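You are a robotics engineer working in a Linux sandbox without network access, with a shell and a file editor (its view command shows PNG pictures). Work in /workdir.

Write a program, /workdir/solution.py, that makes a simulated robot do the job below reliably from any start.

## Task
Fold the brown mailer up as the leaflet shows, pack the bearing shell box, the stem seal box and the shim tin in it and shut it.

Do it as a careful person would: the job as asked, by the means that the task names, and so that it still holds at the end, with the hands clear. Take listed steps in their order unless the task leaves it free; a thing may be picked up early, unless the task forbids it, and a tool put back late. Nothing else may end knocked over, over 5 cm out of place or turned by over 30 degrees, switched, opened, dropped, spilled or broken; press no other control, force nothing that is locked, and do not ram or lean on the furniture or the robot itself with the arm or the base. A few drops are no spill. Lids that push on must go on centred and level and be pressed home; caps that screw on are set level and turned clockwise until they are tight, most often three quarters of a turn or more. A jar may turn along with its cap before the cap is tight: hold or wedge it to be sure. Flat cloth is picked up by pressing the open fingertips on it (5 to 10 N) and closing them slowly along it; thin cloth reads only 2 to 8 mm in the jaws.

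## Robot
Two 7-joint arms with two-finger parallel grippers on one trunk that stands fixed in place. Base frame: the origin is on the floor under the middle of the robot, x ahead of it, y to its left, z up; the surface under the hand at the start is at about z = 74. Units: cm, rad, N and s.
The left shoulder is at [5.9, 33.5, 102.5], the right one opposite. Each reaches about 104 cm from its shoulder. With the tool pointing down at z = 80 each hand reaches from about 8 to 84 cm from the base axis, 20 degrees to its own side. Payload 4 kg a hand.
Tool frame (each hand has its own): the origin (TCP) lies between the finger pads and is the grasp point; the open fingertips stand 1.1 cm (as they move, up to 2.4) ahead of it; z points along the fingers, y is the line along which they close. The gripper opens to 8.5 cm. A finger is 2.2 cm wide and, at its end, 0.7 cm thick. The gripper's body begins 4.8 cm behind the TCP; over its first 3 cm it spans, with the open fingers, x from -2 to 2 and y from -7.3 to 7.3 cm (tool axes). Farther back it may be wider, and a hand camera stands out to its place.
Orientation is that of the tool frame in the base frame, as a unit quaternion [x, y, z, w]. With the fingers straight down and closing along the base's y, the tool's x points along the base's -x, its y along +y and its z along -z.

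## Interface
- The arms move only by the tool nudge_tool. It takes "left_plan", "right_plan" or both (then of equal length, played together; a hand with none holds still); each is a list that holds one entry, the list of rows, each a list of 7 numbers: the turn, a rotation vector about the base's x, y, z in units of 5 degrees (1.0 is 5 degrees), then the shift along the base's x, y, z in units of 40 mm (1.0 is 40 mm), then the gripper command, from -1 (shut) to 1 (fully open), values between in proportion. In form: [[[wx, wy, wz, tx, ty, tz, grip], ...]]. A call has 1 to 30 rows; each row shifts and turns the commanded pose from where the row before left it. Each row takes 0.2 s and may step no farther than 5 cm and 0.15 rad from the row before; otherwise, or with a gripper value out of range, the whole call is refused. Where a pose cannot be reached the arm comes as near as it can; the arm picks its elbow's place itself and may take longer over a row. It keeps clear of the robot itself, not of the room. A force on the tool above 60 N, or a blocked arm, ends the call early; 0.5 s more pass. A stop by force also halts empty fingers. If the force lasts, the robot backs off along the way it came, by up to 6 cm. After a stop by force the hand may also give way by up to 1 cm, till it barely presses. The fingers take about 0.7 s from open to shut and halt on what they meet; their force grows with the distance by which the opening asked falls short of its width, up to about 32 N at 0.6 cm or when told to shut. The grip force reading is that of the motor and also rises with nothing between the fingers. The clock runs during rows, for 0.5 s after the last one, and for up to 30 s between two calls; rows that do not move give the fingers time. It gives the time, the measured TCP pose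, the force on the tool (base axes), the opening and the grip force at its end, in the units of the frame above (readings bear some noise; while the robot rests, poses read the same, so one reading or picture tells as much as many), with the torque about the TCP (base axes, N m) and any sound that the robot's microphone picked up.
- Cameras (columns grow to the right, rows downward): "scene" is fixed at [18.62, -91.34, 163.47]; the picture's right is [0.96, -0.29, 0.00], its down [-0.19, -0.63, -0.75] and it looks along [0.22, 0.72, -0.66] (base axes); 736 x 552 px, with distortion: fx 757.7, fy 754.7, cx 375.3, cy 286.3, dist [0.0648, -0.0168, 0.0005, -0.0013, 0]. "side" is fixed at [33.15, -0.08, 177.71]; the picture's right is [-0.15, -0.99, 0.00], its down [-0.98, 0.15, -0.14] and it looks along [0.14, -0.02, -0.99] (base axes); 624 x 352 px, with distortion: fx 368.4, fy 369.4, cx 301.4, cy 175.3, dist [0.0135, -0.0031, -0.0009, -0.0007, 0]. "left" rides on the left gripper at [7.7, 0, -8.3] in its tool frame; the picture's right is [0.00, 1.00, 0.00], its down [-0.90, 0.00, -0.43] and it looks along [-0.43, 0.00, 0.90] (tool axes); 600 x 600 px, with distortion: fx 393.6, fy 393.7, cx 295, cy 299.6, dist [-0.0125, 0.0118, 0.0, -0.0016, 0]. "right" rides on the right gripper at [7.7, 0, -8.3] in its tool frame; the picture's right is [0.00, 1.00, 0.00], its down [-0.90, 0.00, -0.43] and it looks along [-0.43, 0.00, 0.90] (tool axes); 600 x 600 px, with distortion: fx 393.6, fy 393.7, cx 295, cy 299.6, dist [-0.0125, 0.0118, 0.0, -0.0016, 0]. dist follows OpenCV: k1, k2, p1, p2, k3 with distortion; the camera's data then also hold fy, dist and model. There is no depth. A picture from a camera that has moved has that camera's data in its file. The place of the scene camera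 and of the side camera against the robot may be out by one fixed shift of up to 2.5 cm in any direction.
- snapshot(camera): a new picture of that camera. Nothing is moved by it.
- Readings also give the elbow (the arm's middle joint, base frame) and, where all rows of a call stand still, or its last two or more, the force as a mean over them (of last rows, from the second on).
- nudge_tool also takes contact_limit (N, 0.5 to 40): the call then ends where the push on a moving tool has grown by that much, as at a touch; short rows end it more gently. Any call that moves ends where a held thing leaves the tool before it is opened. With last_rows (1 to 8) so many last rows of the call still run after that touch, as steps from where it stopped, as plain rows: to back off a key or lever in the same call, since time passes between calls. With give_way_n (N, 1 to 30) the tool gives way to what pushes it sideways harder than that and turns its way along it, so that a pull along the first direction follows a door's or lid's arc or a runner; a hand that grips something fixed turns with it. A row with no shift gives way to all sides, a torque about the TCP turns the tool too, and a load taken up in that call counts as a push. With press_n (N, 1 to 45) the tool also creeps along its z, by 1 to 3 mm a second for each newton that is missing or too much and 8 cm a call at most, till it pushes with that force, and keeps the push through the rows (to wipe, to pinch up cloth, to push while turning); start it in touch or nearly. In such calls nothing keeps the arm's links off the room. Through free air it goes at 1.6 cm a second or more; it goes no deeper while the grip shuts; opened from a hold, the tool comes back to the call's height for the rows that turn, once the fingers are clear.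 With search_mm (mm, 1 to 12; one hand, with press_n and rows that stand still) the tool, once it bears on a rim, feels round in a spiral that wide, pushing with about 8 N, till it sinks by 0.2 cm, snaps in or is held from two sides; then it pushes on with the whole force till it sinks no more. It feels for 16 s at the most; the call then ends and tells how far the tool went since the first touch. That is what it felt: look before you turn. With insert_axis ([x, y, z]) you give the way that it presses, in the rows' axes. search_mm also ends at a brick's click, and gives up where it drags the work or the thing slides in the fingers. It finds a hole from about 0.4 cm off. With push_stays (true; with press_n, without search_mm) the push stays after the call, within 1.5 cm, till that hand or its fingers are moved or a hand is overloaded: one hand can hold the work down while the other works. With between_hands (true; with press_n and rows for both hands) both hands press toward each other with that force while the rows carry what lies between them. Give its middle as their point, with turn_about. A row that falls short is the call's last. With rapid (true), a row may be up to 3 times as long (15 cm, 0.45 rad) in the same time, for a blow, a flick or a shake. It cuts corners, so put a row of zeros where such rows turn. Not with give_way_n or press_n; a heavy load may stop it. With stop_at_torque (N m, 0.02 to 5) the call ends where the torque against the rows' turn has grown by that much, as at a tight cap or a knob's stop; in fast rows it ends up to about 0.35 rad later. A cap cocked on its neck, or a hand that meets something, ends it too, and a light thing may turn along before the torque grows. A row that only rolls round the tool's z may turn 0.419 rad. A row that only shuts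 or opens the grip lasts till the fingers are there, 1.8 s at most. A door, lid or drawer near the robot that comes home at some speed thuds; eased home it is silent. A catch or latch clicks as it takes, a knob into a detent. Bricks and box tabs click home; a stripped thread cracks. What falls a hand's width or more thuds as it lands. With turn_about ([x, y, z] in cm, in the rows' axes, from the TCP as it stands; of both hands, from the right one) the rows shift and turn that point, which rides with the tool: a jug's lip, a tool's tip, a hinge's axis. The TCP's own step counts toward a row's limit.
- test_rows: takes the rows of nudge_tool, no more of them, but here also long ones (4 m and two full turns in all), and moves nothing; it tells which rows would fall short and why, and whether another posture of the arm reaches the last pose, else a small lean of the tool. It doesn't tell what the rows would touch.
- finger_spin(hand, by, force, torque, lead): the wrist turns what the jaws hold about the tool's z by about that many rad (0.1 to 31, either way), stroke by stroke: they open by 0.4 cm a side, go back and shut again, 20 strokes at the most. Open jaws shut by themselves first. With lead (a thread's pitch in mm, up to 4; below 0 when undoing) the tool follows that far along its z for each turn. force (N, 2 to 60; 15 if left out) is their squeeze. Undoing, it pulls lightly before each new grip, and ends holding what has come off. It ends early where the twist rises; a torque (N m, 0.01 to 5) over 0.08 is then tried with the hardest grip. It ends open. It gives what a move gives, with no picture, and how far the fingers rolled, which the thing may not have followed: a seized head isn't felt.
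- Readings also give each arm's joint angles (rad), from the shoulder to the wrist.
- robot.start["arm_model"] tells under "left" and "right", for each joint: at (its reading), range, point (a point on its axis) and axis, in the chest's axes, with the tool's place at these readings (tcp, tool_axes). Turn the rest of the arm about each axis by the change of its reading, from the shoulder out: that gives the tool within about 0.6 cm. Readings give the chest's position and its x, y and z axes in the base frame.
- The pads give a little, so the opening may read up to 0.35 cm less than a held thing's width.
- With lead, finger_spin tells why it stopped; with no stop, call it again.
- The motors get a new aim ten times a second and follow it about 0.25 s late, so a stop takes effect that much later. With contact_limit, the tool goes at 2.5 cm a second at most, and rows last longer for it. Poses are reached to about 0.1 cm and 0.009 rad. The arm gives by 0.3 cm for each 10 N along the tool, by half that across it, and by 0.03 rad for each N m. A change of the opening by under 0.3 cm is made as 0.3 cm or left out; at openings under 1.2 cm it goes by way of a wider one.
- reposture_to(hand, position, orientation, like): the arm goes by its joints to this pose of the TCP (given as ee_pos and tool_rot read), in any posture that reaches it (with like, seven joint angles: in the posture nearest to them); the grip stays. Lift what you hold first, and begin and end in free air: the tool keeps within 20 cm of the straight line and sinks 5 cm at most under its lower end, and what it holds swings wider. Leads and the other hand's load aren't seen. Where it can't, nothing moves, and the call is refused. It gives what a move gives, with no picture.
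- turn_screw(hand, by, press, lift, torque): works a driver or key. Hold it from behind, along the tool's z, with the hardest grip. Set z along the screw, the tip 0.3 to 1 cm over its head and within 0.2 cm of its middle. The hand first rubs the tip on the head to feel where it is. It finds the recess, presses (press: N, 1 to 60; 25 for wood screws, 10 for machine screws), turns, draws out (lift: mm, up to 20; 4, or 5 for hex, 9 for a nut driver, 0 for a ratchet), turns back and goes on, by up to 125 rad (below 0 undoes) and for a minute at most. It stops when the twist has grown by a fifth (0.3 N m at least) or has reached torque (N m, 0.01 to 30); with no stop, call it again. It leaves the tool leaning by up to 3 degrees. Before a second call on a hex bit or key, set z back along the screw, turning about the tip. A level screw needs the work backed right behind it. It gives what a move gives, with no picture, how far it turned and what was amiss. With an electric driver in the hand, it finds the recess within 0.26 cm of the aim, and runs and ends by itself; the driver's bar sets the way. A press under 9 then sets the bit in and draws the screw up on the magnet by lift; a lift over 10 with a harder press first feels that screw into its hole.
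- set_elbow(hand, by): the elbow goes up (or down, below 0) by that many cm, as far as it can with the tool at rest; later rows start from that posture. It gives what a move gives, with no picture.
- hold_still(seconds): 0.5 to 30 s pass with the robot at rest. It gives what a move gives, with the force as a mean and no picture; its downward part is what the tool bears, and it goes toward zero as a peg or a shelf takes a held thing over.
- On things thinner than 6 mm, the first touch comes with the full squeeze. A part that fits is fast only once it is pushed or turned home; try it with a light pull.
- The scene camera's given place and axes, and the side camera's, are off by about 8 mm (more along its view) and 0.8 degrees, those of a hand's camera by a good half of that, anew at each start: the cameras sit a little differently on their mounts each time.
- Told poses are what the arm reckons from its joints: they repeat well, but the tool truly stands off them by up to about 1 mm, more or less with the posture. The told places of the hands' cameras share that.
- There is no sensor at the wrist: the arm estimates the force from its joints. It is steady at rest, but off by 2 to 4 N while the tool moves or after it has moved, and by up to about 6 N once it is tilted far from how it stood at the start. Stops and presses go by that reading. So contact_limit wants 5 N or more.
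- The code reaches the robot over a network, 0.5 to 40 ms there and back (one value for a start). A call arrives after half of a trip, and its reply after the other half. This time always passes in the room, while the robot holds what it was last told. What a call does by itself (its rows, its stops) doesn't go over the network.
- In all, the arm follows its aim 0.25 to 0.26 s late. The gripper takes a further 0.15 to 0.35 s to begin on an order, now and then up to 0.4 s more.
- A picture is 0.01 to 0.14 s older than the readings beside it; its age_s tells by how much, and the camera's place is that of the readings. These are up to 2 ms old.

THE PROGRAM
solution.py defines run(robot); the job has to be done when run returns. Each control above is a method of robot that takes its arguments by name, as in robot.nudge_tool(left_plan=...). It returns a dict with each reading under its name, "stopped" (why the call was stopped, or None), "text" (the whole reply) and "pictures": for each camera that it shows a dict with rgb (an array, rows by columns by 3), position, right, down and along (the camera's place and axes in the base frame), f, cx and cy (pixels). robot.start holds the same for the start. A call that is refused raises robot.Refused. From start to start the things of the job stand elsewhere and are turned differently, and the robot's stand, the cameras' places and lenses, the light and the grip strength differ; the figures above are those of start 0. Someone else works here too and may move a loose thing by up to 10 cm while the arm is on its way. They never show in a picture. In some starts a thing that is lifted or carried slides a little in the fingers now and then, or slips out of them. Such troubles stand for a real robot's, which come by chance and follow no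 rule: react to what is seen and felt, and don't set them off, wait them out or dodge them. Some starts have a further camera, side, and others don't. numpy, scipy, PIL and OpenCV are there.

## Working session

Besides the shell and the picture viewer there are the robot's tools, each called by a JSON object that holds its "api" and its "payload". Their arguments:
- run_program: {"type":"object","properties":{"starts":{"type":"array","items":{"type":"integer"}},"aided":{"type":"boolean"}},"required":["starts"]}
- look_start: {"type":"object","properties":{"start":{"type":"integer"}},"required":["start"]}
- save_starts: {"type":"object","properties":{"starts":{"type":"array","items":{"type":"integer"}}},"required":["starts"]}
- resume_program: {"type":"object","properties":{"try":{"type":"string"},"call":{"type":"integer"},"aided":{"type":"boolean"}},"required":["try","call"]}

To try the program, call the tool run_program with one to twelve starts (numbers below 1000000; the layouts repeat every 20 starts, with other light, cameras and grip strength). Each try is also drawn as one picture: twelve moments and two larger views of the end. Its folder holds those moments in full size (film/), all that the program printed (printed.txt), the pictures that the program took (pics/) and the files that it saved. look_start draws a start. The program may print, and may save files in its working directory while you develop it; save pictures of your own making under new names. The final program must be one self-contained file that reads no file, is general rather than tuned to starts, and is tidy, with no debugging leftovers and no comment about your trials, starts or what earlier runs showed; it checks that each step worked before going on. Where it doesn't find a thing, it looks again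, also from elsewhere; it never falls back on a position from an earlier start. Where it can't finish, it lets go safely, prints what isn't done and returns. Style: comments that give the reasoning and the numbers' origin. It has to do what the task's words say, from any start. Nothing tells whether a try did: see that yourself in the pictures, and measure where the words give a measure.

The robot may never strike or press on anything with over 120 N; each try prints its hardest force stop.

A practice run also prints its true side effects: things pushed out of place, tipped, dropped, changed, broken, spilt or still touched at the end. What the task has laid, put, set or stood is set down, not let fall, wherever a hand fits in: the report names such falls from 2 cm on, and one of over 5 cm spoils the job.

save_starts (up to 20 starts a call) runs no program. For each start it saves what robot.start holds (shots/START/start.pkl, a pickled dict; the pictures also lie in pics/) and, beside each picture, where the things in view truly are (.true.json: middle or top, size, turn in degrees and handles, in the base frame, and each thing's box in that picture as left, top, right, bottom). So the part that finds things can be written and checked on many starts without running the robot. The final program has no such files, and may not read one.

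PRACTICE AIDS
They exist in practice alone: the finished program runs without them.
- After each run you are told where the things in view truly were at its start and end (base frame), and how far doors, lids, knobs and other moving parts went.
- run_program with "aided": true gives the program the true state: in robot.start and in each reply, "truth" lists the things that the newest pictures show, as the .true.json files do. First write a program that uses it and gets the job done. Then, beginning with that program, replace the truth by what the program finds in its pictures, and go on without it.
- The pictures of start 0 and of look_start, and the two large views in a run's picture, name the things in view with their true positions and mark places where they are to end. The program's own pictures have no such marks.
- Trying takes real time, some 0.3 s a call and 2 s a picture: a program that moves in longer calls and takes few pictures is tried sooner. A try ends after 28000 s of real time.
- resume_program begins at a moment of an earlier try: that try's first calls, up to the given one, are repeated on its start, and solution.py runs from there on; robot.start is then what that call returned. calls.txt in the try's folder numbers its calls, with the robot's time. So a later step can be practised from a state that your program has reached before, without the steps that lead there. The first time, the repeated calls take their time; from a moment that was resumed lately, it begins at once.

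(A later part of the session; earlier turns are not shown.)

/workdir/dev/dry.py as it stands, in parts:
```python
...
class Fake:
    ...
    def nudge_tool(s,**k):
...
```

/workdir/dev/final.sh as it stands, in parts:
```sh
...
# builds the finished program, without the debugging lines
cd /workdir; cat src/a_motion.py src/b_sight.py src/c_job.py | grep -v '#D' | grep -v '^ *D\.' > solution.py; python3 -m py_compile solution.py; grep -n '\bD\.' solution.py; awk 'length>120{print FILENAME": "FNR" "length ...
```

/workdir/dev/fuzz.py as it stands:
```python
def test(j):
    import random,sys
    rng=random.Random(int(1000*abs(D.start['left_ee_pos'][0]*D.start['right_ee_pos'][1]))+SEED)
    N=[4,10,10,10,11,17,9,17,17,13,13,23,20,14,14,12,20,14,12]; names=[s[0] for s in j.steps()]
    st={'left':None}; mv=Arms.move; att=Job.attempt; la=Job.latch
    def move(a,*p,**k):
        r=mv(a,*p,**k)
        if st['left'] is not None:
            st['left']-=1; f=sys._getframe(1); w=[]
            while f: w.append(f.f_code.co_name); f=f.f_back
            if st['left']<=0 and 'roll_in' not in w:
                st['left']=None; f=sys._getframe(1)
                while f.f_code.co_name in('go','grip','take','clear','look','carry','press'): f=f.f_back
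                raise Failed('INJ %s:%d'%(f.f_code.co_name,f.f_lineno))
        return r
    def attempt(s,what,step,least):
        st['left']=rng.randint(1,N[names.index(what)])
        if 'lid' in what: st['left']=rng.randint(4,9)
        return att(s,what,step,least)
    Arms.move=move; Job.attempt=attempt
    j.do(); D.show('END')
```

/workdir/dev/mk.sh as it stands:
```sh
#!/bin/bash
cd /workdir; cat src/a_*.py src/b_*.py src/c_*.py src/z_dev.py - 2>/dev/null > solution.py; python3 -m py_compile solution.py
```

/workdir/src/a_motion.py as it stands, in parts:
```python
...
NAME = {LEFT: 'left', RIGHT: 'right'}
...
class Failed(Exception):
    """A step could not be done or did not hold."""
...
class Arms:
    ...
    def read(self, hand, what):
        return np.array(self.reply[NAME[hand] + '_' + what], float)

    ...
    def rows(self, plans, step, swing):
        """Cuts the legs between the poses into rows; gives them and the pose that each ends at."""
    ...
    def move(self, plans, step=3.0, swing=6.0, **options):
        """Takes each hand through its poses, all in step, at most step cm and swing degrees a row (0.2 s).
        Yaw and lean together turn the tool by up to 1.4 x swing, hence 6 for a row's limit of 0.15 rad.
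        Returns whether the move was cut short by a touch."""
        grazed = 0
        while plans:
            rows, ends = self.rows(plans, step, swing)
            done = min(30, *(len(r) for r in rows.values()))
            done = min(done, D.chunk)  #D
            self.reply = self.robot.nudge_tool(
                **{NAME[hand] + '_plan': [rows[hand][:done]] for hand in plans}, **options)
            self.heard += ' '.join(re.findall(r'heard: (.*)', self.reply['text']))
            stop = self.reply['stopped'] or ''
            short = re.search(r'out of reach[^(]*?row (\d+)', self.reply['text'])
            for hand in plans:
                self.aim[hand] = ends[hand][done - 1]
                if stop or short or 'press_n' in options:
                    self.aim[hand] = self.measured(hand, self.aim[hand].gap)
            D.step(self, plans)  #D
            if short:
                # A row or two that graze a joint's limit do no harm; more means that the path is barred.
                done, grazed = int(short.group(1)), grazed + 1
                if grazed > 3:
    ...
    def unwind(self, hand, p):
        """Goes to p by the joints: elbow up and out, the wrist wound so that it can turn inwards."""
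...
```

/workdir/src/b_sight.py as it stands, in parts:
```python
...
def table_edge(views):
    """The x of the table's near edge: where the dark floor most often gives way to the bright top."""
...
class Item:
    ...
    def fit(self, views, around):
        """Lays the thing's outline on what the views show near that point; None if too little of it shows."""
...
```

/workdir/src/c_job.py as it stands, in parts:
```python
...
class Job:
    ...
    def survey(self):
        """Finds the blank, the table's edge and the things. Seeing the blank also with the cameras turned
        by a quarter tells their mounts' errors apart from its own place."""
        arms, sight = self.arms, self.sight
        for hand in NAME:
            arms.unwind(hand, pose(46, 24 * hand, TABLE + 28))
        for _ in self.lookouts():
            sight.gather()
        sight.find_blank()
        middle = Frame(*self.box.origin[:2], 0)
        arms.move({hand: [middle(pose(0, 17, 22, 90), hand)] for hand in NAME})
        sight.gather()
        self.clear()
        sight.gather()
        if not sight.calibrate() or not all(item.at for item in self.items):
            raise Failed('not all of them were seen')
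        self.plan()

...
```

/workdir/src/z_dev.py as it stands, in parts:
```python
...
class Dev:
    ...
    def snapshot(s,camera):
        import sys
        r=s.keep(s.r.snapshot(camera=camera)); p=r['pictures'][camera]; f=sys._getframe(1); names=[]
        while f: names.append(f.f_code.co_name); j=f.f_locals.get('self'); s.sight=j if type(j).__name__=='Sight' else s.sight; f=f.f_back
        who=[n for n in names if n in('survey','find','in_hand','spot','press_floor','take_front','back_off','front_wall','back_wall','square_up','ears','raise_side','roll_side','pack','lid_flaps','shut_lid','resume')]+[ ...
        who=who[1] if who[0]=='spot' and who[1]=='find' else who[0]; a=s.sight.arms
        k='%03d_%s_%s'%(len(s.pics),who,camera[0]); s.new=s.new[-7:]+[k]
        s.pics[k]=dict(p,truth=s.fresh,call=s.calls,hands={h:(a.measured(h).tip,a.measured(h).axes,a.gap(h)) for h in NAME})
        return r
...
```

```bash
cd /workdir; cat src/b_sight.py
```

```text
# -------------------------------------------------------------------- the mailer's model

# The mailer's own frame has its origin under the floor's middle, x towards the lid and y to the left.
# All its sizes are measured on the flat blank, from crease to crease and along its outline.
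HALF_X, HALF_Y = 6.15, 10.32     # the floor's creases
WALL = 6.92                      # from a floor crease to the wall's top
TOP = .69                        # the strip between a side's outer and inner wall


def side(part, hand):
    return NAME[hand] + ' ' + part


def mirrored(outline):
    return outline + [(x, -y) for x, y in reversed(outline)]


def panels():
    """Each panel of the flat blank: its name, the panel that it hangs on, the way out from their
    crease, and its convex outline, which begins on that crease."""
    rim = HALF_X + WALL
    yield 'floor', None, X, mirrored([(-HALF_X, HALF_Y), (HALF_X, HALF_Y)])
    yield 'front', 'floor', -X, mirrored([(-HALF_X, 10), (-rim, 10)])
    yield 'back', 'floor', X, mirrored([(HALF_X, 10), (rim, 10)])
    yield 'lid', 'back', X, mirrored([(rim, 9.2), (25.02, 9.2)])
    yield 'flap', 'lid', X, mirrored([(25.02, 8.75), (29.4, 8.75), (30.8, 8.1), (31.35, 6.7)])
    ear = np.array([(6.5, 10), (6.5, 15.75), (11.3, 15.75), (12.67, 13.3), (12.85, 10)])
    wing = [(13.3, 9.2), (13.6, 10.5), (14.9, 12.5), (16.5, 13.9), (18.4, 15.22), (22.3, 15.22), (24.45, 9.2)]

    def strip(y, length, half, half_end):
        return [(half, y), (half_end, y + length), (-half_end, y + length), (-half, y)]

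    for hand in NAME:
        for name, parent, outline in (
                ('front ear', 'front', ear * (-1, 1)), ('back ear', 'back', ear), ('wing', 'lid', wing),
                ('outer', 'floor', strip(HALF_Y, WALL, 6.3, 6.3)),
                ('top', side('outer', hand), strip(HALF_Y + WALL, TOP, 6, 6)),
                ('inner', side('top', hand), strip(HALF_Y + WALL + TOP, 6.76, 5.87, 5.58))):
            yield side(name, hand), parent, hand * Y, np.array(outline) * (1, hand)


class Blank:
    """The mailer as stiff panels on creases. A state is x, y, yaw and then the creases' angles."""

    def __init__(self):
        self.names, parents, outward, outlines = zip(*panels())
        self.creases = self.names[1:]
        self.parents = [self.names.index(p) for p in parents[1:]]
        self.axes = np.cross(outward[1:], Z)
        outlines = [np.c_[o, np.full(len(o), CARD / 2)] for o in outlines]
        self.hinges = np.array([o[0] for o in outlines[1:]])
        self.corners = self.both_faces(outlines)
        self.cuts = np.cumsum([len(o) for o in outlines])[:-1]
        # Points a centimetre apart along every edge, each with a neighbour that gives the edge's direction.
        marks, ahead = [], []
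        for outline in outlines:
            steps = [(a + (b - a) * (k + .5) / n, (b - a) / np.linalg.norm(b - a))
                     for a, b in zip(outline, np.roll(outline, -1, 0))
                     for n in [int(round(np.linalg.norm(b - a)))] for k in range(n)]
            marks.append(np.array([p for p, _ in steps]))
            ahead.append(np.array([p + .2 * d for p, d in steps]))
        self.marks, self.ahead = self.both_faces(marks), self.both_faces(ahead)

    @staticmethod
    def both_faces(points):
        panel = np.repeat(np.arange(len(points)), [len(p) for p in points])
        return panel, np.vstack(points)[:, None] + np.array([-Z, Z]) * CARD / 2

    def placed(self, state, *sets):
        """Where sets of the flat blank's points are in the base frame when it is folded to this state."""
        rots, shifts = [turn(Z, state[2])], [vec(*state[:2], TABLE)]
        folds = Rotation.from_rotvec(self.axes * np.radians(state[3:])[:, None]).as_matrix()
        for parent, hinge, fold in zip(self.parents, self.hinges, folds):
            rots.append(rots[parent] @ fold)
            shifts.append(shifts[parent] + rots[parent] @ (hinge - fold @ hinge))
        rots, shifts = np.array(rots), np.array(shifts)
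        return [points @ rots[panel].transpose(0, 2, 1) + shifts[panel, None] for panel, points in sets]

    def cover(self, pixels, shape, scale=1):
        """The mask of the mailer whose corners lie at these pixels, in a picture made smaller by scale."""
        mask = np.zeros(shape, np.uint8)
        for corners in np.split(((pixels + .5) / scale - .5) * 16, self.cuts):
            cv2.fillConvexPoly(mask, cv2.convexHull(corners.reshape(-1, 2).astype(np.int32)), 1, shift=4)
        return mask


# -------------------------------------------------------------------- pictures

def cuboid(*ranges):
    return np.array(np.meshgrid(*ranges)).reshape(3, -1).T


def sample(picture, pixels):
    """The picture's values between its pixels; NaN outside."""
    u, v = np.moveaxis(pixels.astype(np.float32), -1, 0)
    return cv2.remap(picture, u, v, cv2.INTER_LINEAR, borderValue=np.nan)


# What a hand hides, in its tool axes from the shut fingertips: fingers, links, body with camera, wrist.
HAND_PARTS = [cuboid((-1.4, 1.4), (-3.3, 3.3), (.3, -6)), cuboid((-2.2, 2.2), (-7, 7), (-5, -12)),
              cuboid((-6.5, 10), (-4.8, 4.8), (-10.5, -21)), cuboid((-5, 5), (-5, 5), (-20, -38))]


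class View:
    """A picture of a hand's camera. mount is that camera's error on its hand: a turn in degrees and a
    shift in cm, in its own axes; all views of a camera share the one array."""
    SCALE = 4                    # coarse searches work on pictures that are smaller by this much

    def __init__(self, picture, mount, own, other):
        # The blur and the 4 counts keep the grain of dark pixels from passing for colour.
        self.rgb = cv2.GaussianBlur(picture['rgb'].astype(np.float32), (0, 0), .8) + 4
        self.position = np.array(picture['position'], float)
        self.axes = np.array([picture[axis] for axis in ('right', 'down', 'along')], float)
        self.focal, self.centre = vec(picture['f'], picture['fy']), vec(picture['cx'], picture['cy'])
        self.dist, self.mount, self.own, self.other = np.array(picture['dist'], float), mount, own, other
        self.hidden = self.bright = self.paints = self.tan = self.votes = None

    def camera(self):
        axes = Rotation.from_rotvec(np.radians(self.mount[:3])).as_matrix().T @ self.axes
        return self.position + self.mount[3:] @ self.axes, axes

    def project(self, points):
        position, axes = self.camera()
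        q = (points - position) @ axes.T
        p = q[..., :2] / np.maximum(q[..., 2:], 1)
        k1, k2, p1, p2, _ = self.dist
        r2 = np.minimum((p ** 2).sum(-1, keepdims=True), 2)
        tangential = 2 * p * np.clip(p @ vec(p2, p1), -.01, .01)[..., None] + r2 * vec(p2, p1)
        return (p * (1 + k1 * r2 + k2 * r2 ** 2) + tangential) * self.focal + self.centre

    def develop(self, white):
        """Sorts the pixels by their colour against that of the table, which takes out the camera's cast.
        The black fingers and the other hand tell nothing about what is behind them."""
        colour = self.rgb / white
        red, green, blue = np.moveaxis(np.log(colour), -1, 0)
        hidden = (colour.max(2) < .2).astype(np.uint8)
        pads = cuboid((-1.3, 1.3), (-1.2 - self.own.gap / 2, 1.2 + self.own.gap / 2), (.4, -5))
        for hand, parts in ((self.own, [pads] * (self.own.gap < 1)), (self.other, HAND_PARTS)):
            for part in parts:
                corners = hand.tip + part @ hand.axes.T
                if ((corners - self.position) @ self.axes[2]).min() > 2:
                    cv2.fillConvexPoly(hidden, cv2.convexHull(self.project(corners).astype(np.int32)), 1)
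        self.hidden, self.bright = hidden > 0, green
        # Table, floor and card, lit or shaded, lie on the line warm = 0.65 x sunny; the paints lie off it.
        warm, sunny = red - green, green - blue
        self.paints = {name: np.clip((off - .12) / .15, 0, 1) * ~self.hidden for name, off in (
            ('red', np.minimum(warm - .7 * sunny, warm)),
            ('yellow', np.minimum(sunny - 1.8 * warm - .08, 4 * warm + .3)),
            ('blue', np.minimum(-warm - sunny, -2 * sunny)))}
        # Card has log(red / blue) of 0.42 and more, the table 0, its chipped edge and the floor under 0.3.
        unknown = self.hidden | (sum(self.paints.values()) > .5)
        unknown = cv2.dilate(unknown.astype(np.uint8), np.ones((3, 3))) > 0
        self.tan = np.where(unknown, np.nan, np.clip(red - blue, 0, .5)).astype(np.float32)
        votes = np.where(unknown, 0, np.clip((red - blue - .32) / .06, -1, 1)).astype(np.float32)
        self.votes = cv2.resize(votes, None, fx=1 / self.SCALE, fy=1 / self.SCALE, interpolation=cv2.INTER_AREA)
        return self


def climb(score, state, steps, degrees):
    """Shifts and turns (so many degrees for each cm) a state that begins with x, y, yaw while its score grows."""
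    best = score(state)
    for step in steps:
        moves = np.eye(3, len(state)) * vec(step, step, degrees * step)[:, None]
        for _ in range(10):
            value, trial = max(((score(state + m), state + m) for m in (*moves, *-moves)), key=lambda t: t[0])
            if value <= best:
                break
            best, state = value, trial
    return best, state


class Fit:
    """Lays the model of the mailer on the card that some views show."""

    def __init__(self, blank, views):
        self.blank, self.views = blank, views

    def overlap(self, state):
        """Card pixels less other pixels that the model covers."""
        corners, = self.blank.placed(state, self.blank.corners)
        return sum(float((v.votes * self.blank.cover(v.project(corners), v.votes.shape, v.SCALE)).sum())
                   for v in self.views)

    def slide(self, state, steps=(3, 1.5, .7, .3)):
        return climb(self.overlap, state, steps, 3)

    def swing(self, state, index, expected):
        """Tries a crease at all angles. Where the views don't tell, it stays as expected."""
        trials = [np.r_[state[:index], angle, state[index + 1:]] for angle in (expected, *range(0, 101, 10))]
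        return max(trials, key=lambda s: self.overlap(s) - .25 * abs(s[index] - expected))

    def rim(self, view, state, reach):
        """The marks on the model's outline for which the picture has an edge of card within reach pixels:
        their numbers, faces, outward normals and edges, and how many marks were in plain view."""
        blank = self.blank
        corners, marks, ahead = map(view.project, blank.placed(state, blank.corners, blank.marks, blank.ahead))
        along = (ahead - marks).mean(1)
        normal = along[:, ::-1] * (1, -1) / np.maximum(np.linalg.norm(along, axis=1, keepdims=True), 1e-6)
        middles = np.array([c.mean((0, 1)) for c in np.split(corners, blank.cuts)])[blank.marks[0]]
        normal *= np.where(((marks.mean(1) - middles) * normal).sum(1) < 0, -1, 1)[:, None]
        # Of the card's two faces, the one that reaches farther out in the picture makes the outline.
        face = (marks * normal[:, None]).sum(2).argmax(1)
        at = marks[np.arange(len(face)), face]
        covered = blank.cover(corners, view.tan.shape).astype(np.float32)
        free = sample(covered, at[:, None] + normal[:, None] * vec(2, 4, 6)[:, None]).max(1) < .3
        # An edge is a step from card to table along the normal, each side averaged over 3 pixels.
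        offsets = np.arange(-reach - 3, reach + 3.1, .5)
        profile = sample(view.tan, at[:, None] + normal[:, None] * offsets[:, None])
        mean = np.lib.stride_tricks.sliding_window_view(profile, 6, axis=1).mean(2)
        inner, outer, offsets = mean[:, :-7], mean[:, 7:], offsets[6:-6]
        plain = free & np.isfinite((inner - outer)[:, len(offsets) // 2])
        step = np.where((inner > .3) & (outer < .32), np.nan_to_num(inner - outer), 0)
        best = (step * (1 - .4 * abs(offsets) / reach)).argmax(1)
        peak = step[np.arange(len(best)), best]
        weight = np.maximum(step - .6 * peak[:, None], 0) * (abs(offsets - offsets[best, None]) <= 2) + 1e-9
        edge = at + normal * ((weight @ offsets) / weight.sum(1))[:, None]
        good = np.flatnonzero(plain & (peak > .17))
        return good, face[good], normal[good], edge[good], plain.sum()

    def refine(self, state, prior, spread, mounts=()):
        """Gauss-Newton on the distances between outline and edges, with the state drawn towards prior.
        Mounts that are given are corrected too. Returns the state and the share of the outline that fits."""
        count = len(state)
        values, prior = np.r_[state, np.ravel(mounts)], np.r_[prior, np.zeros(6 * len(mounts))]
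        # A hand's camera sits off its told place by about 0.5 degrees and 0.5 cm.
        spread = np.r_[spread, np.tile([.6] * 3 + [.5] * 3, len(mounts))]

        def misses(values, rims):
            for mount, part in zip(mounts, values[count:].reshape(-1, 6)):
                mount[:] = part
            marks, = self.blank.placed(values[:count], self.blank.marks)
            return np.concatenate([((view.project(marks[good, face]) - edge) * normal).sum(1)
                                   for view, (good, face, normal, edge, _) in zip(self.views, rims)])

        for reach in (14, 10, 7, 5, 4, 3, 3):
            rims = [self.rim(view, values[:count], reach) for view in self.views]
            miss = misses(values, rims)
            slopes = np.array([misses(values + d, rims) - miss for d in np.eye(len(values)) * .01]).T / .01
            change = np.zeros(len(values))
            for _ in range(4):
                # Neighbouring marks err alike, so each counts as if it were good to only 2 pixels.
                weight = 1 / (1 + ((miss + slopes @ change) / (reach / 3)) ** 2) / 2 ** 2
                change = np.linalg.solve(slopes.T * weight @ slopes + np.diag(spread ** -2.0),
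                                         (prior - values) / spread ** 2 - slopes.T @ (weight * miss))
            values = values + change
        miss = misses(values, rims)
        self.rims, self.miss = rims, miss  #D
        return values[:count], (abs(miss) < 1.5).sum() / max(sum(r[4] for r in rims), 40)


def on_table(view, picture, xs, ys, height=0.0):
    """A picture of the view seen from above, with a row for each x; NaN where the table is not in view."""
    points = np.stack(np.broadcast_arrays(xs[:, None], ys, TABLE + height), -1)
    position, axes = view.camera()
    values = sample(picture.astype(np.float32), view.project(points))
    return np.where((points - position) @ axes[2] > 10, values, np.nan)


def table_edge(views):
    """The x of the table's near edge: where the dark floor most often gives way to the bright top."""
    xs, steps = np.arange(12, 60, .1), 0
    for view in views:
        bright = np.where(view.tan < .32, view.bright, np.where(view.bright < -.7, -.7, np.nan))
        bright = on_table(view, bright, xs, np.arange(-60., 60))
        step = np.where(bright[6:] > -.45, np.clip(bright[6:] - bright[:-6], 0, .6), 0)
        steps = steps + np.nansum(step, 1)
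    near = np.maximum(steps - .6 * steps.max(), 0) * (abs(np.arange(len(steps)) - steps.argmax()) < 8)
    return near @ xs[3:-3] / near.sum()


CARRY = 2.8                      # things are carried low, yet clear of the others, which are 1.7 cm high


class Item:
    """A thing to pack: its paint and size, its place in the mailer, and how the hand leans and how far
    from its middle it takes it."""

    def __init__(self, name, paint, size, slot, lean=0.0, offset=0.0):
        self.name, self.paint, self.size = name, paint, vec(*size)
        self.slot, self.lean, self.offset = slot, lean, offset
        self.round = size[0] == size[1]
        self.radius = size[0] / 2 if self.round else np.hypot(*size[:2]) / 2
        self.corners = cuboid((-.5, .5), (-.5, .5), (0, 1)) * size
        if self.round:
            # The tin's lid is its upper half, and wider than the rest.
            self.corners = size * np.array([(cos(a) / 2, sin(a) / 2, z) for a in range(0, 360, 18) for z in (.5, 1)])
        self.at = None

    def evidence(self, view, around):
        """For the part of the picture near that point: its corner, how much each pixel is painted like
        this thing, and its vote. The boxes' labels are white, so what outshines the table counts too, and
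        in the mailer whatever is not card."""
        reach = view.project(around + cuboid((-8, 8), (-8, 8), (0, 2)))
        low, high = np.clip([reach.min(0), reach.max(0)], 0, view.tan.shape[::-1]).astype(int)
        part = np.s_[low[1]:high[1], low[0]:high[0]]
        paint, bright, tan = view.paints[self.paint][part], view.bright[part], view.tan[part]
        ground = bright[np.isfinite(tan)]
        if paint.sum() < 30 or not ground.size:
            return None
        label = tan < .36
        if around[2] == TABLE:
            label = np.clip((bright - np.percentile(ground, 60) - .1) / .1, 0, 1) * (tan < .25)
        votes = np.maximum(paint, .7 * label * (not self.round)) - .25
        return view, low, paint, np.where(view.hidden[part], 0, votes)

    def covered(self, state, view, low, picture):
        """The sum of a picture's values within the thing's outline, and that outline's area."""
        outline = cv2.convexHull(((view.project(Frame(*state).point(self.corners)) - low) * 16).astype(np.int32))
        mask = cv2.fillConvexPoly(np.zeros(picture.shape, np.uint8), outline, 1, shift=4)
        return picture[mask > 0].sum(), cv2.contourArea(outline) / 16 ** 2

    def fit(self, views, around):
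        """Lays the thing's outline on what the views show near that point; None if too little of it shows."""
        seen = [e for e in (self.evidence(view, around) for view in views) if e]

        def score(state):
            return sum(self.covered(state, view, low, votes)[0] for view, low, _, votes in seen)

        yaws, degrees = ([0], 0) if self.round else ([0, 45, 90, 135], 10)
        rough = [climb(score, vec(*around[:2], yaw, around[2]), (1, .5), degrees) for yaw in yaws]
        _, state = climb(score, max(rough, key=lambda t: t[0])[1], (.5, .25, .12, .06), degrees)
        shares = [np.divide(*self.covered(state, view, low, paint)) for view, low, paint, _ in seen]
        self.shares = shares  #D
        return Frame(*state) if max(shares, default=0) > .15 else None


MAP = np.arange(15., 120), np.arange(-75., 76)      # the x and y of the table's map, a cell for each cm
CELLS = np.stack(np.broadcast_arrays(MAP[0][:, None], MAP[1], TABLE), -1)


def table_map(views, test, edge):
    """The cells that pass the test in a third of the views that show them, without specks and small holes."""
    shown = np.array([on_table(view, np.where(view.hidden, np.nan, test(view)), *MAP) for view in views])
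    passed = (3 * np.nansum(shown, 0) > np.isfinite(shown).sum(0)) & (CELLS[..., 0] > edge)
    passed = cv2.morphologyEx(passed.astype(np.uint8), cv2.MORPH_OPEN, np.ones((3, 3)))
    return cv2.morphologyEx(passed, cv2.MORPH_CLOSE, np.ones((9, 9)))


class Sight:
    """What the hands' cameras have shown: the mailer, its creases, the things to pack and the table."""

    def __init__(self, robot, arms):
        self.robot, self.arms, self.blank = robot, arms, Blank()
        self.mounts, self.whites = {hand: np.zeros(6) for hand in NAME}, {}
        self.box = self.edge = self.bare = self.top = None
        self.angles = dict.fromkeys(self.blank.creases, 0.0)
        self.gathered = []
        # Side by side the three are 14.9 cm wide, and 17.6 are free between the lid's wings. The tin and
        # the blue box go to the far corners, the hand leaning away from the lid. The red box, too long to
        # go crosswise, is held by its near end and put between them, clear of the tuck flap's way.
        self.items = [Item('shim tin', 'yellow', (5.3, 5.3, 1.6), (2.5, -5.8), lean=-15),
                      Item('stem seal box', 'blue', (7, 5, 1.7), (1.9, 5.6), lean=-15),
                      Item('bearing shell box', 'red', (8.5, 4.6, 1.7), (-.3, 0), offset=3.1)]

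    def snapshot(self, hand):
        picture = self.robot.snapshot(camera=NAME[hand])['pictures'][NAME[hand]]
        return View(picture, self.mounts[hand], self.arms.measured(hand), self.arms.measured(-hand))

    def view(self, hand):
        return self.snapshot(hand).develop(self.whites[hand])

    def state(self, **angles):
        return np.r_[self.box.origin[:2], self.box.yaw, [*{**self.angles, **angles}.values()]]

    def adopt(self, state, creases=()):
        self.box = Frame(*state[:3])
        self.angles.update({c: angle for c, angle in zip(self.blank.creases, state[3:]) if c in creases})

    def gather(self):
        self.gathered.append({hand: self.snapshot(hand) for hand in NAME})

    def surveyed(self):
        return [view.develop(self.whites[hand]) for pair in self.gathered for hand, view in pair.items()]

    def anywhere(self, fit, state):
        """The best place for the mailer in this shape, from a grid over all that the hands can reach."""
        grid = [np.r_[place, state[3:]] for place in cuboid(range(34, 65, 6), range(-28, 29, 8), range(-45, 46, 15))]
        return max((fit.slide(s) for s in sorted(grid, key=fit.overlap)[-3:]), key=lambda t: t[0])[1]

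    def find_blank(self):
        """Takes each camera's white from the grey table, the brighter part of what it shows above the
        fingers, and finds the flat blank roughly."""
        for hand in NAME:
            pixels = np.vstack([pair[hand].rgb[:340:4, ::4].reshape(-1, 3) for pair in self.gathered])
            grey = (pixels[:, 1] > np.percentile(pixels[:, 1], 45)) & (abs(np.log(pixels[:, 0] / pixels[:, 2])) < .33)
            self.whites[hand] = np.median(pixels[grey], 0)
        self.adopt(self.anywhere(Fit(self.blank, self.surveyed()), np.zeros(3 + len(self.angles))))

    def calibrate(self):
        """Fits the flat blank and both cameras' mounts to all the views gathered; tells whether they agree."""
        fit, state = Fit(self.blank, self.surveyed()), self.state()
        state, share = fit.refine(state, state, np.r_[10, 10, 20, [.3] * len(self.angles)], list(self.mounts.values()))
        self.adopt(state)
        self.gathered, self.edge = [], table_edge(fit.views)
        self.bare = table_map(fit.views, lambda v: (v.tan < .12) & (v.bright > -.4), self.edge)
        self.top = table_map(fit.views, lambda v: (v.tan < .12) & (v.bright > -.4) | (v.tan > .36), self.edge)
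        for item in self.items:
            self.locate(item, fit.views)
        self.share = share  #D
        D.seen(self, fit.views, share, 'calibrate', {})
        return share > .7

    def follow(self, hands, expected):
        """Finds the mailer anew, and tells whether the model fits. expected names the creases that
        were worked on and where they should now be."""
        fit = Fit(self.blank, [self.view(hand) for hand in hands])
        hoped = self.state(**expected)

        def settle(state, creases):
            # A crease that is left alone keeps its angle to within some 3 degrees.
            free = [3 + self.blank.creases.index(crease) for crease in creases]
            for index in free:
                state = fit.swing(state, index, hoped[index])
            _, state = fit.slide(state, (1.5, .7, .3))
            spread = np.r_[10, 10, 20, [3.0] * len(self.angles)]
            spread[free] = 10
            state, share = fit.refine(state, state, spread)
            return share, state, creases

        _, near = max(fit.slide(hoped), fit.slide(self.state()), key=lambda t: t[0])
        share, state, creases = settle(near, expected)
        if share < .65:
            # Either the mailer is far from where it was, or some other crease has given way.
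            print('  POOR %.2f' % share)  #D
            others = settle(self.anywhere(fit, state), expected), settle(state, self.blank.creases)
            share, state, creases = max((share + .05, state, creases), *others, key=lambda t: t[0])
        self.adopt(state, creases)
        self.share, self.fit = share, fit  #D
        D.seen(self, fit.views, share, 'follow', expected, state)
        return share > .5

    def locate(self, item, views):
        """Looks for the thing where most of its paint lies on the table; tells whether it is there."""
        paint = np.nansum([on_table(view, view.paints[item.paint], *MAP, 1.2) for view in views], 0)
        paint = cv2.blur(paint, (5, 5)) * cv2.erode(self.top, np.ones((3, 3)))
        if item.at:
            # It may have been moved by 10 cm; paint that is farther off has to be much plainer to count.
            paint *= np.interp(np.linalg.norm(CELLS - item.at.origin, axis=2), (12, 30), (1, .2))
        around = CELLS.reshape(-1, 3)[paint.argmax()]
        at = item.fit(views, around + CARD * Z * self.inside(around)) if paint.max() > .08 else None
        item.at = at or item.at
        return at is not None

    def inside(self, point):
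        return bool((abs(self.box.local(point)[:2]) < (HALF_X, HALF_Y)).all())

    def bare_spots(self):
        """Places with 6 cm of bare table around them, well short of the leaflet behind the blank."""
        return CELLS[(cv2.erode(self.bare, np.ones((13, 13))) > 0) & (CELLS[..., 0] < self.box.origin[0] + 25)]

    def spot(self, item, *hands):
        views = [self.view(hand) for hand in hands]
        found = self.locate(item, views)
        D.spotted(self, views, item, item.at if found else None)
        return found

    def in_hand(self, item, hand):
        """The thing's paint as it shows between the fingers; NaN where it is too dark to tell."""
        view = self.view(hand)
        return np.where(view.hidden, np.nan, view.paints[item.paint])[200:, 150:450]

    def has_slid(self, item, hand, before):
        """The camera rides with the fingers, so what they hold fast keeps its place in the picture.
        Shifting shadows change up to a fifth of the paint; a slide of a centimetre changes over a third."""
        now = self.in_hand(item, hand)
        print('  alike %.2f' % (np.nansum(np.minimum(before, now)) / np.nansum(np.maximum(before, now))))  #D
        return np.nansum(np.minimum(before, now)) < .65 * np.nansum(np.maximum(before, now))
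```

```bash
cd /workdir; python3 - <<'E'
import re
p='src/z_dev.py'; s=open(p).read(); s=s.replace("s.new=s.new[-7:]+[k]","s.new=s.new+[k]"); open(p,'w').write(s)
p='src/c_job.py'; s=open(p).read()
s=s.replace("""        arms, sight = self.arms, self.sight
        for hand in NAME:
            arms.unwind(""","""        arms, sight = self.arms, self.sight
        sight.gathered = []
        for hand in NAME:
            arms.unwind(""")
open(p,'w').write(s)
p='src/b_sight.py'; s=open(p).read()
s=s.replace("self.gathered, self.edge = [], table_edge(fit.views)","self.edge = table_edge(fit.views)")
open(p,'w').write(s)
p='src/a_motion.py'; s=open(p).read()
s=s.replace("""            self.reply = self.robot.nudge_tool(
                **{NAME[hand] + '_plan': [rows[hand][:done]] for hand in plans}, **options)
""","""            try:
                self.reply = self.robot.nudge_tool(
                    **{NAME[hand] + '_plan': [rows[hand][:done]] for hand in plans}, **options)
            except self.robot.Refused as why:
                raise Failed('a move was refused: %s' % why)
""")
open(p,'w').write(s)
p='dev/fuzz.py'; s=open(p).read()
s=s.replace("        if 'lid' in what:","        if 'finding' in what: st['left']=None\n        if 'lid' in what:")
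open(p,'w').write(s)
E
(echo SEED=0; cat dev/fuzz.py) | dev/mk.sh
```

```text
(no output)
```

{"api": "run_program", "payload": {"starts": [143,146,147,152,158], "aided": true}}

```text
start 143: the program ran to its end; ended at 1211 s after 550 calls; force stops 1, the hardest at 60 N; side effects: none; picture: runs/082_start143/film.png
truly, at the start (base frame, cm): brown mailer middle [37.4, 1.9, 74.1], turned -110.0 degrees; bearing shell box middle [55.0, -23.7, 74.8], turned 11.0 degrees; brown mailer inside top [37.8, 1.7, 74.3], turned -110.0 degrees; stem seal box middle [64.7, 39.5, 74.8], turned -2.0 degrees; shim tin middle [42.4, -31.3, 74.8], turned -121.0 degrees; brown mailer left back ear middle [50.7, 10.6, 74.1], turned to 0.0 degrees (shut 90.0, open 0.0); brown mailer left wall top middle [43.4, 18.4, 74.1], turned to 0.0 degrees (shut 90.0, open 0.0); brown mailer left inner wall middle [44.7, 21.9, 74.1], turned to 0.0 degrees (shut 90.0, open 0.0); brown mailer left outer wall middle [42.1, 14.8, 74.1], turned to 0.0 degrees (shut 90.0, open 0.0); brown mailer left lid wing middle [59.4, 6.4, 74.1], turned to 0.0 degrees (shut 90.0, open 0.0); brown mailer left front ear middle [32.9, 17.1, 74.1], turned to -0.0 degrees (shut 90.0, open 0.0); brown mailer back wall middle [46.5, -1.4, 74.1], turned to -0.0 degrees (shut 90.0, open 0.0); brown mailer right back ear middle [41.9, -13.3, 74.1], turned to 0.0 degrees (shut 90.0, open 0.0); brown mailer lid middle [55.3, -4.6, 74.1], turned to -0.0 degrees (shut 90.0, open 0.0); brown mailer right lid wing middle [51.3, -15.7, 74.1], turned to 0.0 degrees (shut 90.0, open 0.0); brown mailer right outer wall middle [32.7, -11.1, 74.1], turned to 0.0 degrees (shut 90.0, open 0.0)
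truly, at the end (base frame, cm): brown mailer middle [44.9, 3.1, 74.1], turned -87.0 degrees; bearing shell box middle [56.0, -29.1, 74.8], turned -15.0 degrees; brown mailer inside top [45.3, 3.1, 74.3], turned -87.0 degrees; stem seal box middle [64.7, 39.5, 74.8], turned -2.0 degrees; shim tin middle [42.4, -31.3, 74.8], turned -121.0 degrees; brown mailer left lid wing middle [50.5, 15.2, 87.1], turned to 0.1 degrees (shut 90.0, open 0.0); brown mailer right lid wing middle [51.7, -8.4, 87.1], turned to 0.6 degrees (shut 90.0, open 0.0); brown mailer right inner wall middle [45.6, -9.5, 82.9], turned to 34.9 degrees (shut 90.0, open 0.0); brown mailer tuck flap middle [51.2, 3.4, 96.1], turned to 0.0 degrees (shut 90.0, open 0.0); brown mailer left wall top middle [44.4, 13.1, 81.1], turned to 89.4 degrees (shut 90.0, open 0.0); brown mailer right wall top middle [45.7, -11.6, 79.8], turned to 42.3 degrees (shut 90.0, open 0.0); brown mailer left front ear middle [41.1, 12.9, 77.5], turned to 89.6 degrees (shut 90.0, open 0.0); brown mailer left outer wall middle [44.4, 13.4, 77.6], turned to 89.6 degrees (shut 90.0, open 0.0); brown mailer right front ear middle [42.1, -7.1, 77.5], turned to 88.9 degrees (shut 90.0, open 0.0); brown mailer left inner wall middle [44.5, 12.7, 77.7], turned to 90.0 degrees (shut 90.0, open 0.0); brown mailer right outer wall middle [45.6, -9.4, 76.8], turned to 50.7 degrees (shut 90.0, open 0.0)
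truly, parts that move: brown mailer left back ear turns from 90 (shut) to 0 (open) degrees: 0 at the start, -34.2 to 143 on the way, 89.5 at the end; brown mailer left wall top turns from 90 (shut) to 0 (open) degrees: 0 at the start, 0 to 98.9 on the way, 89.4 at the end; brown mailer left inner wall turns from 90 (shut) to 0 (open) degrees: 0 at the start, 0 to 107.5 on the way, 90 at the end; brown mailer left outer wall turns from 90 (shut) to 0 (open) degrees: 0 at the start, 0 to 90.4 on the way, 89.6 at the end; brown mailer left lid wing turns from 90 (shut) to 0 (open) degrees: 0 at the start, 0 to 0.1 on the way, 0.1 at the end; brown mailer left front ear turns from 90 (shut) to 0 (open) degrees: -0 at the start, -8.7 to 151.6 on the way, 89.6 at the end; brown mailer back wall turns from 90 (shut) to 0 (open) degrees: -0 at the start, -0.1 to 150.2 on the way, 89.8 at the end; brown mailer right back ear turns from 90 (shut) to 0 (open) degrees: 0 at the start, -16.7 to 146.9 on the way, 87.2 at the end
END t=1211 [44.9  3.1  0.1] 3 t0 F=90 lfe=90 li=90 lo=90 lt=89 rfe=89 ri=35 ro=51 rt=42 | L [1 1 0] R [0 2 1]

start 146: the program ran to its end; ended at 153 s after 86 calls; force stops 0; side effects: mailer on the floor; picture: runs/082_start146/film.png
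truly, at the start (base frame, cm): brown mailer middle [55.9, 2.5, 74.1], turned -82.0 degrees; bearing shell box middle [64.4, -29.8, 74.8], turned -10.0 degrees; brown mailer inside top [56.3, 2.5, 74.3], turned -82.0 degrees; stem seal box middle [64.0, 29.7, 74.8], turned -70.0 degrees; shim tin middle [53.5, -29.3, 74.8], turned -25.0 degrees; brown mailer right inner wall middle [58.9, -18.6, 74.1], turned to 0.0 degrees (shut 90.0, open 0.0); brown mailer right front ear middle [48.3, -11.5, 74.1], turned to -0.0 degrees (shut 90.0, open 0.0); brown mailer right wall top middle [58.4, -14.9, 74.1], turned to 0.0 degrees (shut 90.0, open 0.0); brown mailer left outer wall middle [53.9, 16.1, 74.1], turned to 0.0 degrees (shut 90.0, open 0.0); brown mailer left wall top middle [53.4, 19.9, 74.1], turned to 0.0 degrees (shut 90.0, open 0.0); brown mailer left front ear middle [44.7, 13.8, 74.1], turned to -0.0 degrees (shut 90.0, open 0.0); brown mailer left inner wall middle [52.9, 23.6, 74.1], turned to 0.0 degrees (shut 90.0, open 0.0); brown mailer right outer wall middle [57.9, -11.2, 74.1], turned to 0.0 degrees (shut 90.0, open 0.0); brown mailer left back ear middle [63.4, 16.5, 74.1], turned to 0.0 degrees (shut 90.0, open 0.0); brown mailer front wall middle [46.4, 1.1, 74.1], turned to 0.0 degrees (shut 90.0, open 0.0); brown mailer back wall middle [65.4, 3.9, 74.1], turned to -0.0 degrees (shut 90.0, open 0.0)
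truly, at the end (base frame, cm): brown mailer middle [22.1, 60.6, 0.1], turned -52.0 degrees; bearing shell box middle [64.4, -29.8, 74.8], turned -10.0 degrees; brown mailer inside top [22.4, 60.9, 0.3], turned -52.0 degrees; stem seal box middle [64.0, 29.7, 74.8], turned -70.0 degrees; shim tin middle [53.5, -29.3, 74.8], turned -25.0 degrees
truly, parts that move: brown mailer right inner wall turns from 90 (shut) to 0 (open) degrees: 0 at the start, 0 to 3.3 on the way, 3.3 at the end; brown mailer right front ear turns from 90 (shut) to 0 (open) degrees: -0 at the start, -10.7 to -0 on the way, -0.6 at the end; brown mailer right wall top turns from 90 (shut) to 0 (open) degrees: 0 at the start, 0 to 3.9 on the way, 3.9 at the end; brown mailer left outer wall turns from 90 (shut) to 0 (open) degrees: 0 at the start, -1.2 to 0.7 on the way, -1 at the end; brown mailer left wall top turns from 90 (shut) to 0 (open) degrees: 0 at the start, 0 to 0.2 on the way, -0 at the end; brown mailer left front ear turns from 90 (shut) to 0 (open) degrees: -0 at the start, -10.7 to -0 on the way, -0.9 at the end; brown mailer left inner wall turns from 90 (shut) to 0 (open) degrees: 0 at the start, -0.1 to 0 on the way, -0.1 at the end; brown mailer right outer wall turns from 90 (shut) to 0 (open) degrees: 0 at the start, 0 to 2 on the way, 0.7 at the end
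END t=152 [ 22.1  60.6 -73.9] 38 t0  | L [-2  0 -2] R [ 0 -1  0]

start 147: the program ran to its end; ended at 1093 s after 605 calls; force stops 0; side effects: none; picture: runs/082_start147/film.png
truly, at the start (base frame, cm): brown mailer middle [46.7, 0.1, 74.1], turned -76.0 degrees; bearing shell box middle [42.5, -25.7, 74.8], turned -50.0 degrees; brown mailer inside top [47.1, 0.2, 74.3], turned -76.0 degrees; stem seal box middle [49.0, 31.6, 74.8], turned 85.0 degrees; shim tin middle [61.2, -24.1, 74.8], turned -19.0 degrees; brown mailer right inner wall middle [51.8, -20.6, 74.1], turned to 0.0 degrees (shut 90.0, open 0.0); brown mailer right wall top middle [50.9, -17.0, 74.1], turned to 0.0 degrees (shut 90.0, open 0.0); brown mailer right outer wall middle [50.0, -13.3, 74.1], turned to 0.0 degrees (shut 90.0, open 0.0); brown mailer right front ear middle [40.5, -14.5, 74.1], turned to -0.0 degrees (shut 90.0, open 0.0); brown mailer right back ear middle [58.9, -10.0, 74.1], turned to 0.0 degrees (shut 90.0, open 0.0); brown mailer left back ear middle [52.8, 14.8, 74.1], turned to 0.0 degrees (shut 90.0, open 0.0); brown mailer left wall top middle [42.4, 17.2, 74.1], turned to 0.0 degrees (shut 90.0, open 0.0); brown mailer left inner wall middle [41.5, 20.8, 74.1], turned to 0.0 degrees (shut 90.0, open 0.0); brown mailer left outer wall middle [43.3, 13.5, 74.1], turned to 0.0 degrees (shut 90.0, open 0.0); brown mailer left lid wing middle [62.4, 16.2, 74.1], turned to 0.0 degrees (shut 90.0, open 0.0); brown mailer right lid wing middle [68.0, -6.7, 74.1], turned to 0.0 degrees (shut 90.0, open 0.0)
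truly, at the end (base frame, cm): brown mailer middle [45.2, 0.1, 74.1], turned -90.0 degrees; bearing shell box middle [44.9, 0.1, 75.1], turned 0.0 degrees; brown mailer inside top [45.6, 0.1, 74.3], turned -90.0 degrees; stem seal box middle [46.9, 5.6, 75.1], turned -1.0 degrees; shim tin middle [48.1, -5.3, 75.1], turned -11.0 degrees; brown mailer left wall top middle [45.2, 10.1, 81.1], turned to 88.7 degrees (shut 90.0, open 0.0); brown mailer right wall top middle [45.1, -9.9, 81.1], turned to 90.1 degrees (shut 90.0, open 0.0); brown mailer left front ear middle [41.8, 10.1, 77.5], turned to 89.5 degrees (shut 90.0, open 0.0); brown mailer right front ear middle [41.6, -9.9, 77.5], turned to 89.5 degrees (shut 90.0, open 0.0); brown mailer left lid wing middle [45.2, 9.2, 78.4], turned to 91.3 degrees (shut 90.0, open 0.0); brown mailer right lid wing middle [45.1, -9.0, 78.4], turned to 91.8 degrees (shut 90.0, open 0.0); brown mailer left outer wall middle [45.2, 10.5, 77.6], turned to 89.6 degrees (shut 90.0, open 0.0); brown mailer right outer wall middle [45.1, -10.2, 77.6], turned to 89.6 degrees (shut 90.0, open 0.0); brown mailer left inner wall middle [45.2, 9.7, 77.7], turned to 90.7 degrees (shut 90.0, open 0.0); brown mailer right inner wall middle [45.1, -9.5, 77.7], turned to 89.3 degrees (shut 90.0, open 0.0); brown mailer left back ear middle [48.6, 10.1, 77.4], turned to 89.6 degrees (shut 90.0, open 0.0)
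truly, parts that move: brown mailer right inner wall turns from 90 (shut) to 0 (open) degrees: 0 at the start, 0 to 108.7 on the way, 89.3 at the end; brown mailer right wall top turns from 90 (shut) to 0 (open) degrees: 0 at the start, 0 to 99.2 on the way, 90.1 at the end; brown mailer right outer wall turns from 90 (shut) to 0 (open) degrees: 0 at the start, 0 to 90.4 on the way, 89.6 at the end; brown mailer right front ear turns from 90 (shut) to 0 (open) degrees: -0 at the start, -13.1 to 155.4 on the way, 89.5 at the end; brown mailer right back ear turns from 90 (shut) to 0 (open) degrees: 0 at the start, -17.3 to 145.3 on the way, 89.6 at the end; brown mailer left back ear turns from 90 (shut) to 0 (open) degrees: 0 at the start, -36.5 to 146.5 on the way, 89.6 at the end; brown mailer left wall top turns from 90 (shut) to 0 (open) degrees: 0 at the start, 0 to 92 on the way, 88.7 at the end; brown mailer left inner wall turns from 90 (shut) to 0 (open) degrees: 0 at the start, 0 to 109.9 on the way, 90.7 at the end
END t=1093 [45.2  0.1  0.1] 0 t0 B=91 F=89 lbe=90 lfe=90 li=91 lo=90 lt=89 lw=91 rfe=90 ri=89 ro=90 rt=90 rw=92 | L [ 1 -1  0] R [1 0 0]

start 152: the program ran to its end; ended at 1585 s after 754 calls; force stops 2, the hardest at 75 N; side effects: none; picture: runs/082_start152/film.png
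truly, at the start (base frame, cm): brown mailer middle [44.9, -22.4, 74.1], turned -97.0 degrees; bearing shell box middle [54.2, -45.9, 74.8], turned -30.0 degrees; brown mailer inside top [45.3, -22.4, 74.3], turned -97.0 degrees; stem seal box middle [58.2, 20.9, 74.8], turned 17.0 degrees; shim tin middle [63.5, -44.2, 74.8], turned 5.0 degrees; brown mailer left front ear middle [37.2, -8.5, 74.1], turned to -0.0 degrees (shut 90.0, open 0.0); brown mailer left inner wall middle [47.6, -1.2, 74.1], turned to 0.0 degrees (shut 90.0, open 0.0); brown mailer left wall top middle [47.2, -4.9, 74.1], turned to 0.0 degrees (shut 90.0, open 0.0); brown mailer right inner wall middle [42.2, -43.5, 74.1], turned to 0.0 degrees (shut 90.0, open 0.0); brown mailer right wall top middle [42.7, -39.8, 74.1], turned to 0.0 degrees (shut 90.0, open 0.0); brown mailer left outer wall middle [46.7, -8.7, 74.1], turned to 0.0 degrees (shut 90.0, open 0.0); brown mailer right outer wall middle [43.2, -36.1, 74.1], turned to 0.0 degrees (shut 90.0, open 0.0); brown mailer right back ear middle [52.7, -36.2, 74.1], turned to 0.0 degrees (shut 90.0, open 0.0); brown mailer right front ear middle [33.9, -33.8, 74.1], turned to -0.0 degrees (shut 90.0, open 0.0); brown mailer front wall middle [35.4, -21.2, 74.1], turned to 0.0 degrees (shut 90.0, open 0.0); brown mailer left back ear middle [55.9, -10.9, 74.1], turned to 0.0 degrees (shut 90.0, open 0.0)
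truly, at the end (base frame, cm): brown mailer middle [44.9, -7.9, 74.1], turned -90.0 degrees; bearing shell box middle [54.2, -45.9, 74.8], turned -30.0 degrees; brown mailer inside top [45.3, -7.9, 74.3], turned -90.0 degrees; stem seal box middle [58.2, 20.9, 74.8], turned 17.0 degrees; shim tin middle [63.5, -44.2, 74.8], turned 5.0 degrees; brown mailer right inner wall middle [45.0, -26.2, 81.8], turned to 0.4 degrees (shut 90.0, open 0.0); brown mailer left lid wing middle [53.4, 3.9, 86.9], turned to 0.6 degrees (shut 90.0, open 0.0); brown mailer right lid wing middle [53.5, -19.7, 86.9], turned to 0.0 degrees (shut 90.0, open 0.0); brown mailer right wall top middle [45.0, -23.5, 79.2], turned to 0.4 degrees (shut 90.0, open 0.0); brown mailer left inner wall middle [44.9, 7.8, 79.0], turned to 62.9 degrees (shut 90.0, open 0.0); brown mailer left front ear middle [41.1, 2.1, 77.8], turned to 87.8 degrees (shut 90.0, open 0.0); brown mailer right front ear middle [41.1, -17.9, 77.8], turned to 90.1 degrees (shut 90.0, open 0.0); brown mailer tuck flap middle [55.1, -7.9, 95.8], turned to -0.0 degrees (shut 90.0, open 0.0); brown mailer left wall top middle [44.9, 9.3, 75.8], turned to 47.0 degrees (shut 90.0, open 0.0); brown mailer right outer wall middle [45.0, -20.8, 76.6], turned to 43.8 degrees (shut 90.0, open 0.0); brown mailer left back ear middle [48.9, 2.4, 77.9], turned to 83.3 degrees (shut 90.0, open 0.0)
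truly, parts that move: brown mailer left front ear turns from 90 (shut) to 0 (open) degrees: -0 at the start, -14.3 to 152 on the way, 87.8 at the end; brown mailer left inner wall turns from 90 (shut) to 0 (open) degrees: 0 at the start, 0 to 110.1 on the way, 62.9 at the end; brown mailer left wall top turns from 90 (shut) to 0 (open) degrees: 0 at the start, 0 to 89.2 on the way, 47 at the end; brown mailer right inner wall turns from 90 (shut) to 0 (open) degrees: 0 at the start, 0 to 10.4 on the way, 0.4 at the end; brown mailer right wall top turns from 90 (shut) to 0 (open) degrees: 0 at the start, 0 to 12.3 on the way, 0.4 at the end; brown mailer left outer wall turns from 90 (shut) to 0 (open) degrees: 0 at the start, -0.9 to 90.4 on the way, -0.1 at the end; brown mailer right outer wall turns from 90 (shut) to 0 (open) degrees: 0 at the start, 0 to 90.4 on the way, 43.8 at the end; brown mailer right back ear turns from 90 (shut) to 0 (open) degrees: 0 at the start, -36.8 to 145.5 on the way, 84.4 at the end
END t=1585 [44.9 -7.9  0.1] 0 t0 B=80 F=83 lbe=83 lfe=88 li=63 lt=47 rfe=90 ro=44 | L [-4 -2 -1] R [ 0  1 -1]

start 158: the program ran to its end; ended at 1278 s after 669 calls; force stops 0; side effects: none; picture: runs/082_start158/film.png
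truly, at the start (base frame, cm): brown mailer middle [41.6, -7.9, 74.1], turned -65.0 degrees; bearing shell box middle [46.1, -35.5, 74.8], turned 16.0 degrees; brown mailer inside top [41.9, -7.7, 74.3], turned -65.0 degrees; stem seal box middle [35.7, 26.4, 74.8], turned -37.0 degrees; shim tin middle [60.5, -27.4, 74.8], turned 150.0 degrees; brown mailer left back ear middle [44.6, 7.7, 74.1], turned to 0.0 degrees (shut 90.0, open 0.0); brown mailer back wall middle [50.3, -3.8, 74.1], turned to -0.0 degrees (shut 90.0, open 0.0); brown mailer left outer wall middle [35.6, 4.5, 74.1], turned to 0.0 degrees (shut 90.0, open 0.0); brown mailer left lid wing middle [53.7, 10.9, 74.1], turned to 0.0 degrees (shut 90.0, open 0.0); brown mailer left wall top middle [34.0, 8.0, 74.1], turned to 0.0 degrees (shut 90.0, open 0.0); brown mailer lid middle [58.8, 0.3, 74.1], turned to -0.0 degrees (shut 90.0, open 0.0); brown mailer left inner wall middle [32.4, 11.3, 74.1], turned to 0.0 degrees (shut 90.0, open 0.0); brown mailer left front ear middle [27.5, -0.5, 74.1], turned to -0.0 degrees (shut 90.0, open 0.0); brown mailer front wall middle [32.9, -12.0, 74.1], turned to 0.0 degrees (shut 90.0, open 0.0); brown mailer tuck flap middle [67.0, 4.2, 74.1], turned to -0.0 degrees (shut 90.0, open 0.0); brown mailer right back ear middle [55.6, -15.4, 74.1], turned to 0.0 degrees (shut 90.0, open 0.0)
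truly, at the end (base frame, cm): brown mailer middle [44.9, -7.9, 74.1], turned -90.0 degrees; bearing shell box middle [46.2, -41.1, 74.8], turned 152.0 degrees; brown mailer inside top [45.3, -7.9, 74.3], turned -90.0 degrees; stem seal box middle [35.7, 26.4, 74.8], turned -37.0 degrees; shim tin middle [66.3, -31.2, 74.8], turned 146.0 degrees; brown mailer right inner wall middle [45.0, -26.2, 81.8], turned to 0.6 degrees (shut 90.0, open 0.0); brown mailer left lid wing middle [53.5, 3.9, 86.9], turned to 0.4 degrees (shut 90.0, open 0.0); brown mailer right lid wing middle [53.6, -19.7, 86.9], turned to 0.1 degrees (shut 90.0, open 0.0); brown mailer right wall top middle [45.0, -23.5, 79.2], turned to 0.6 degrees (shut 90.0, open 0.0); brown mailer left inner wall middle [44.9, 7.7, 78.8], turned to 70.6 degrees (shut 90.0, open 0.0); brown mailer left front ear middle [41.0, 2.2, 77.8], turned to 87.2 degrees (shut 90.0, open 0.0); brown mailer right front ear middle [41.0, -18.0, 77.8], turned to 88.7 degrees (shut 90.0, open 0.0); brown mailer tuck flap middle [55.2, -7.9, 95.7], turned to -0.0 degrees (shut 90.0, open 0.0); brown mailer left wall top middle [44.9, 9.4, 75.8], turned to 42.3 degrees (shut 90.0, open 0.0); brown mailer right outer wall middle [45.0, -20.8, 76.5], turned to 43.6 degrees (shut 90.0, open 0.0); brown mailer left back ear middle [49.0, 2.5, 77.9], turned to 81.1 degrees (shut 90.0, open 0.0)
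truly, parts that move: brown mailer left back ear turns from 90 (shut) to 0 (open) degrees: 0 at the start, -14.6 to 144.8 on the way, 81.1 at the end; brown mailer back wall turns from 90 (shut) to 0 (open) degrees: -0 at the start, -0.2 to 149.4 on the way, 79.1 at the end; brown mailer left outer wall turns from 90 (shut) to 0 (open) degrees: 0 at the start, -0.9 to 90.4 on the way, -0 at the end; brown mailer left lid wing turns from 90 (shut) to 0 (open) degrees: 0 at the start, 0 to 1.3 on the way, 0.4 at the end; brown mailer left wall top turns from 90 (shut) to 0 (open) degrees: 0 at the start, 0 to 84.3 on the way, 42.3 at the end; brown mailer lid turns from 90 (shut) to 0 (open) degrees: -0 at the start, -0.6 to 0.1 on the way, -0.1 at the end; brown mailer left inner wall turns from 90 (shut) to 0 (open) degrees: 0 at the start, 0 to 118.3 on the way, 70.6 at the end; brown mailer left front ear turns from 90 (shut) to 0 (open) degrees: -0 at the start, -9.9 to 150.8 on the way, 87.2 at the end
END t=1278 [44.9 -7.9  0.1] 0 t0 B=79 F=81 lbe=81 lfe=87 li=71 lt=42 rfe=89 ro=44 | L [ 0 -3  0] R [0 1 1]
```

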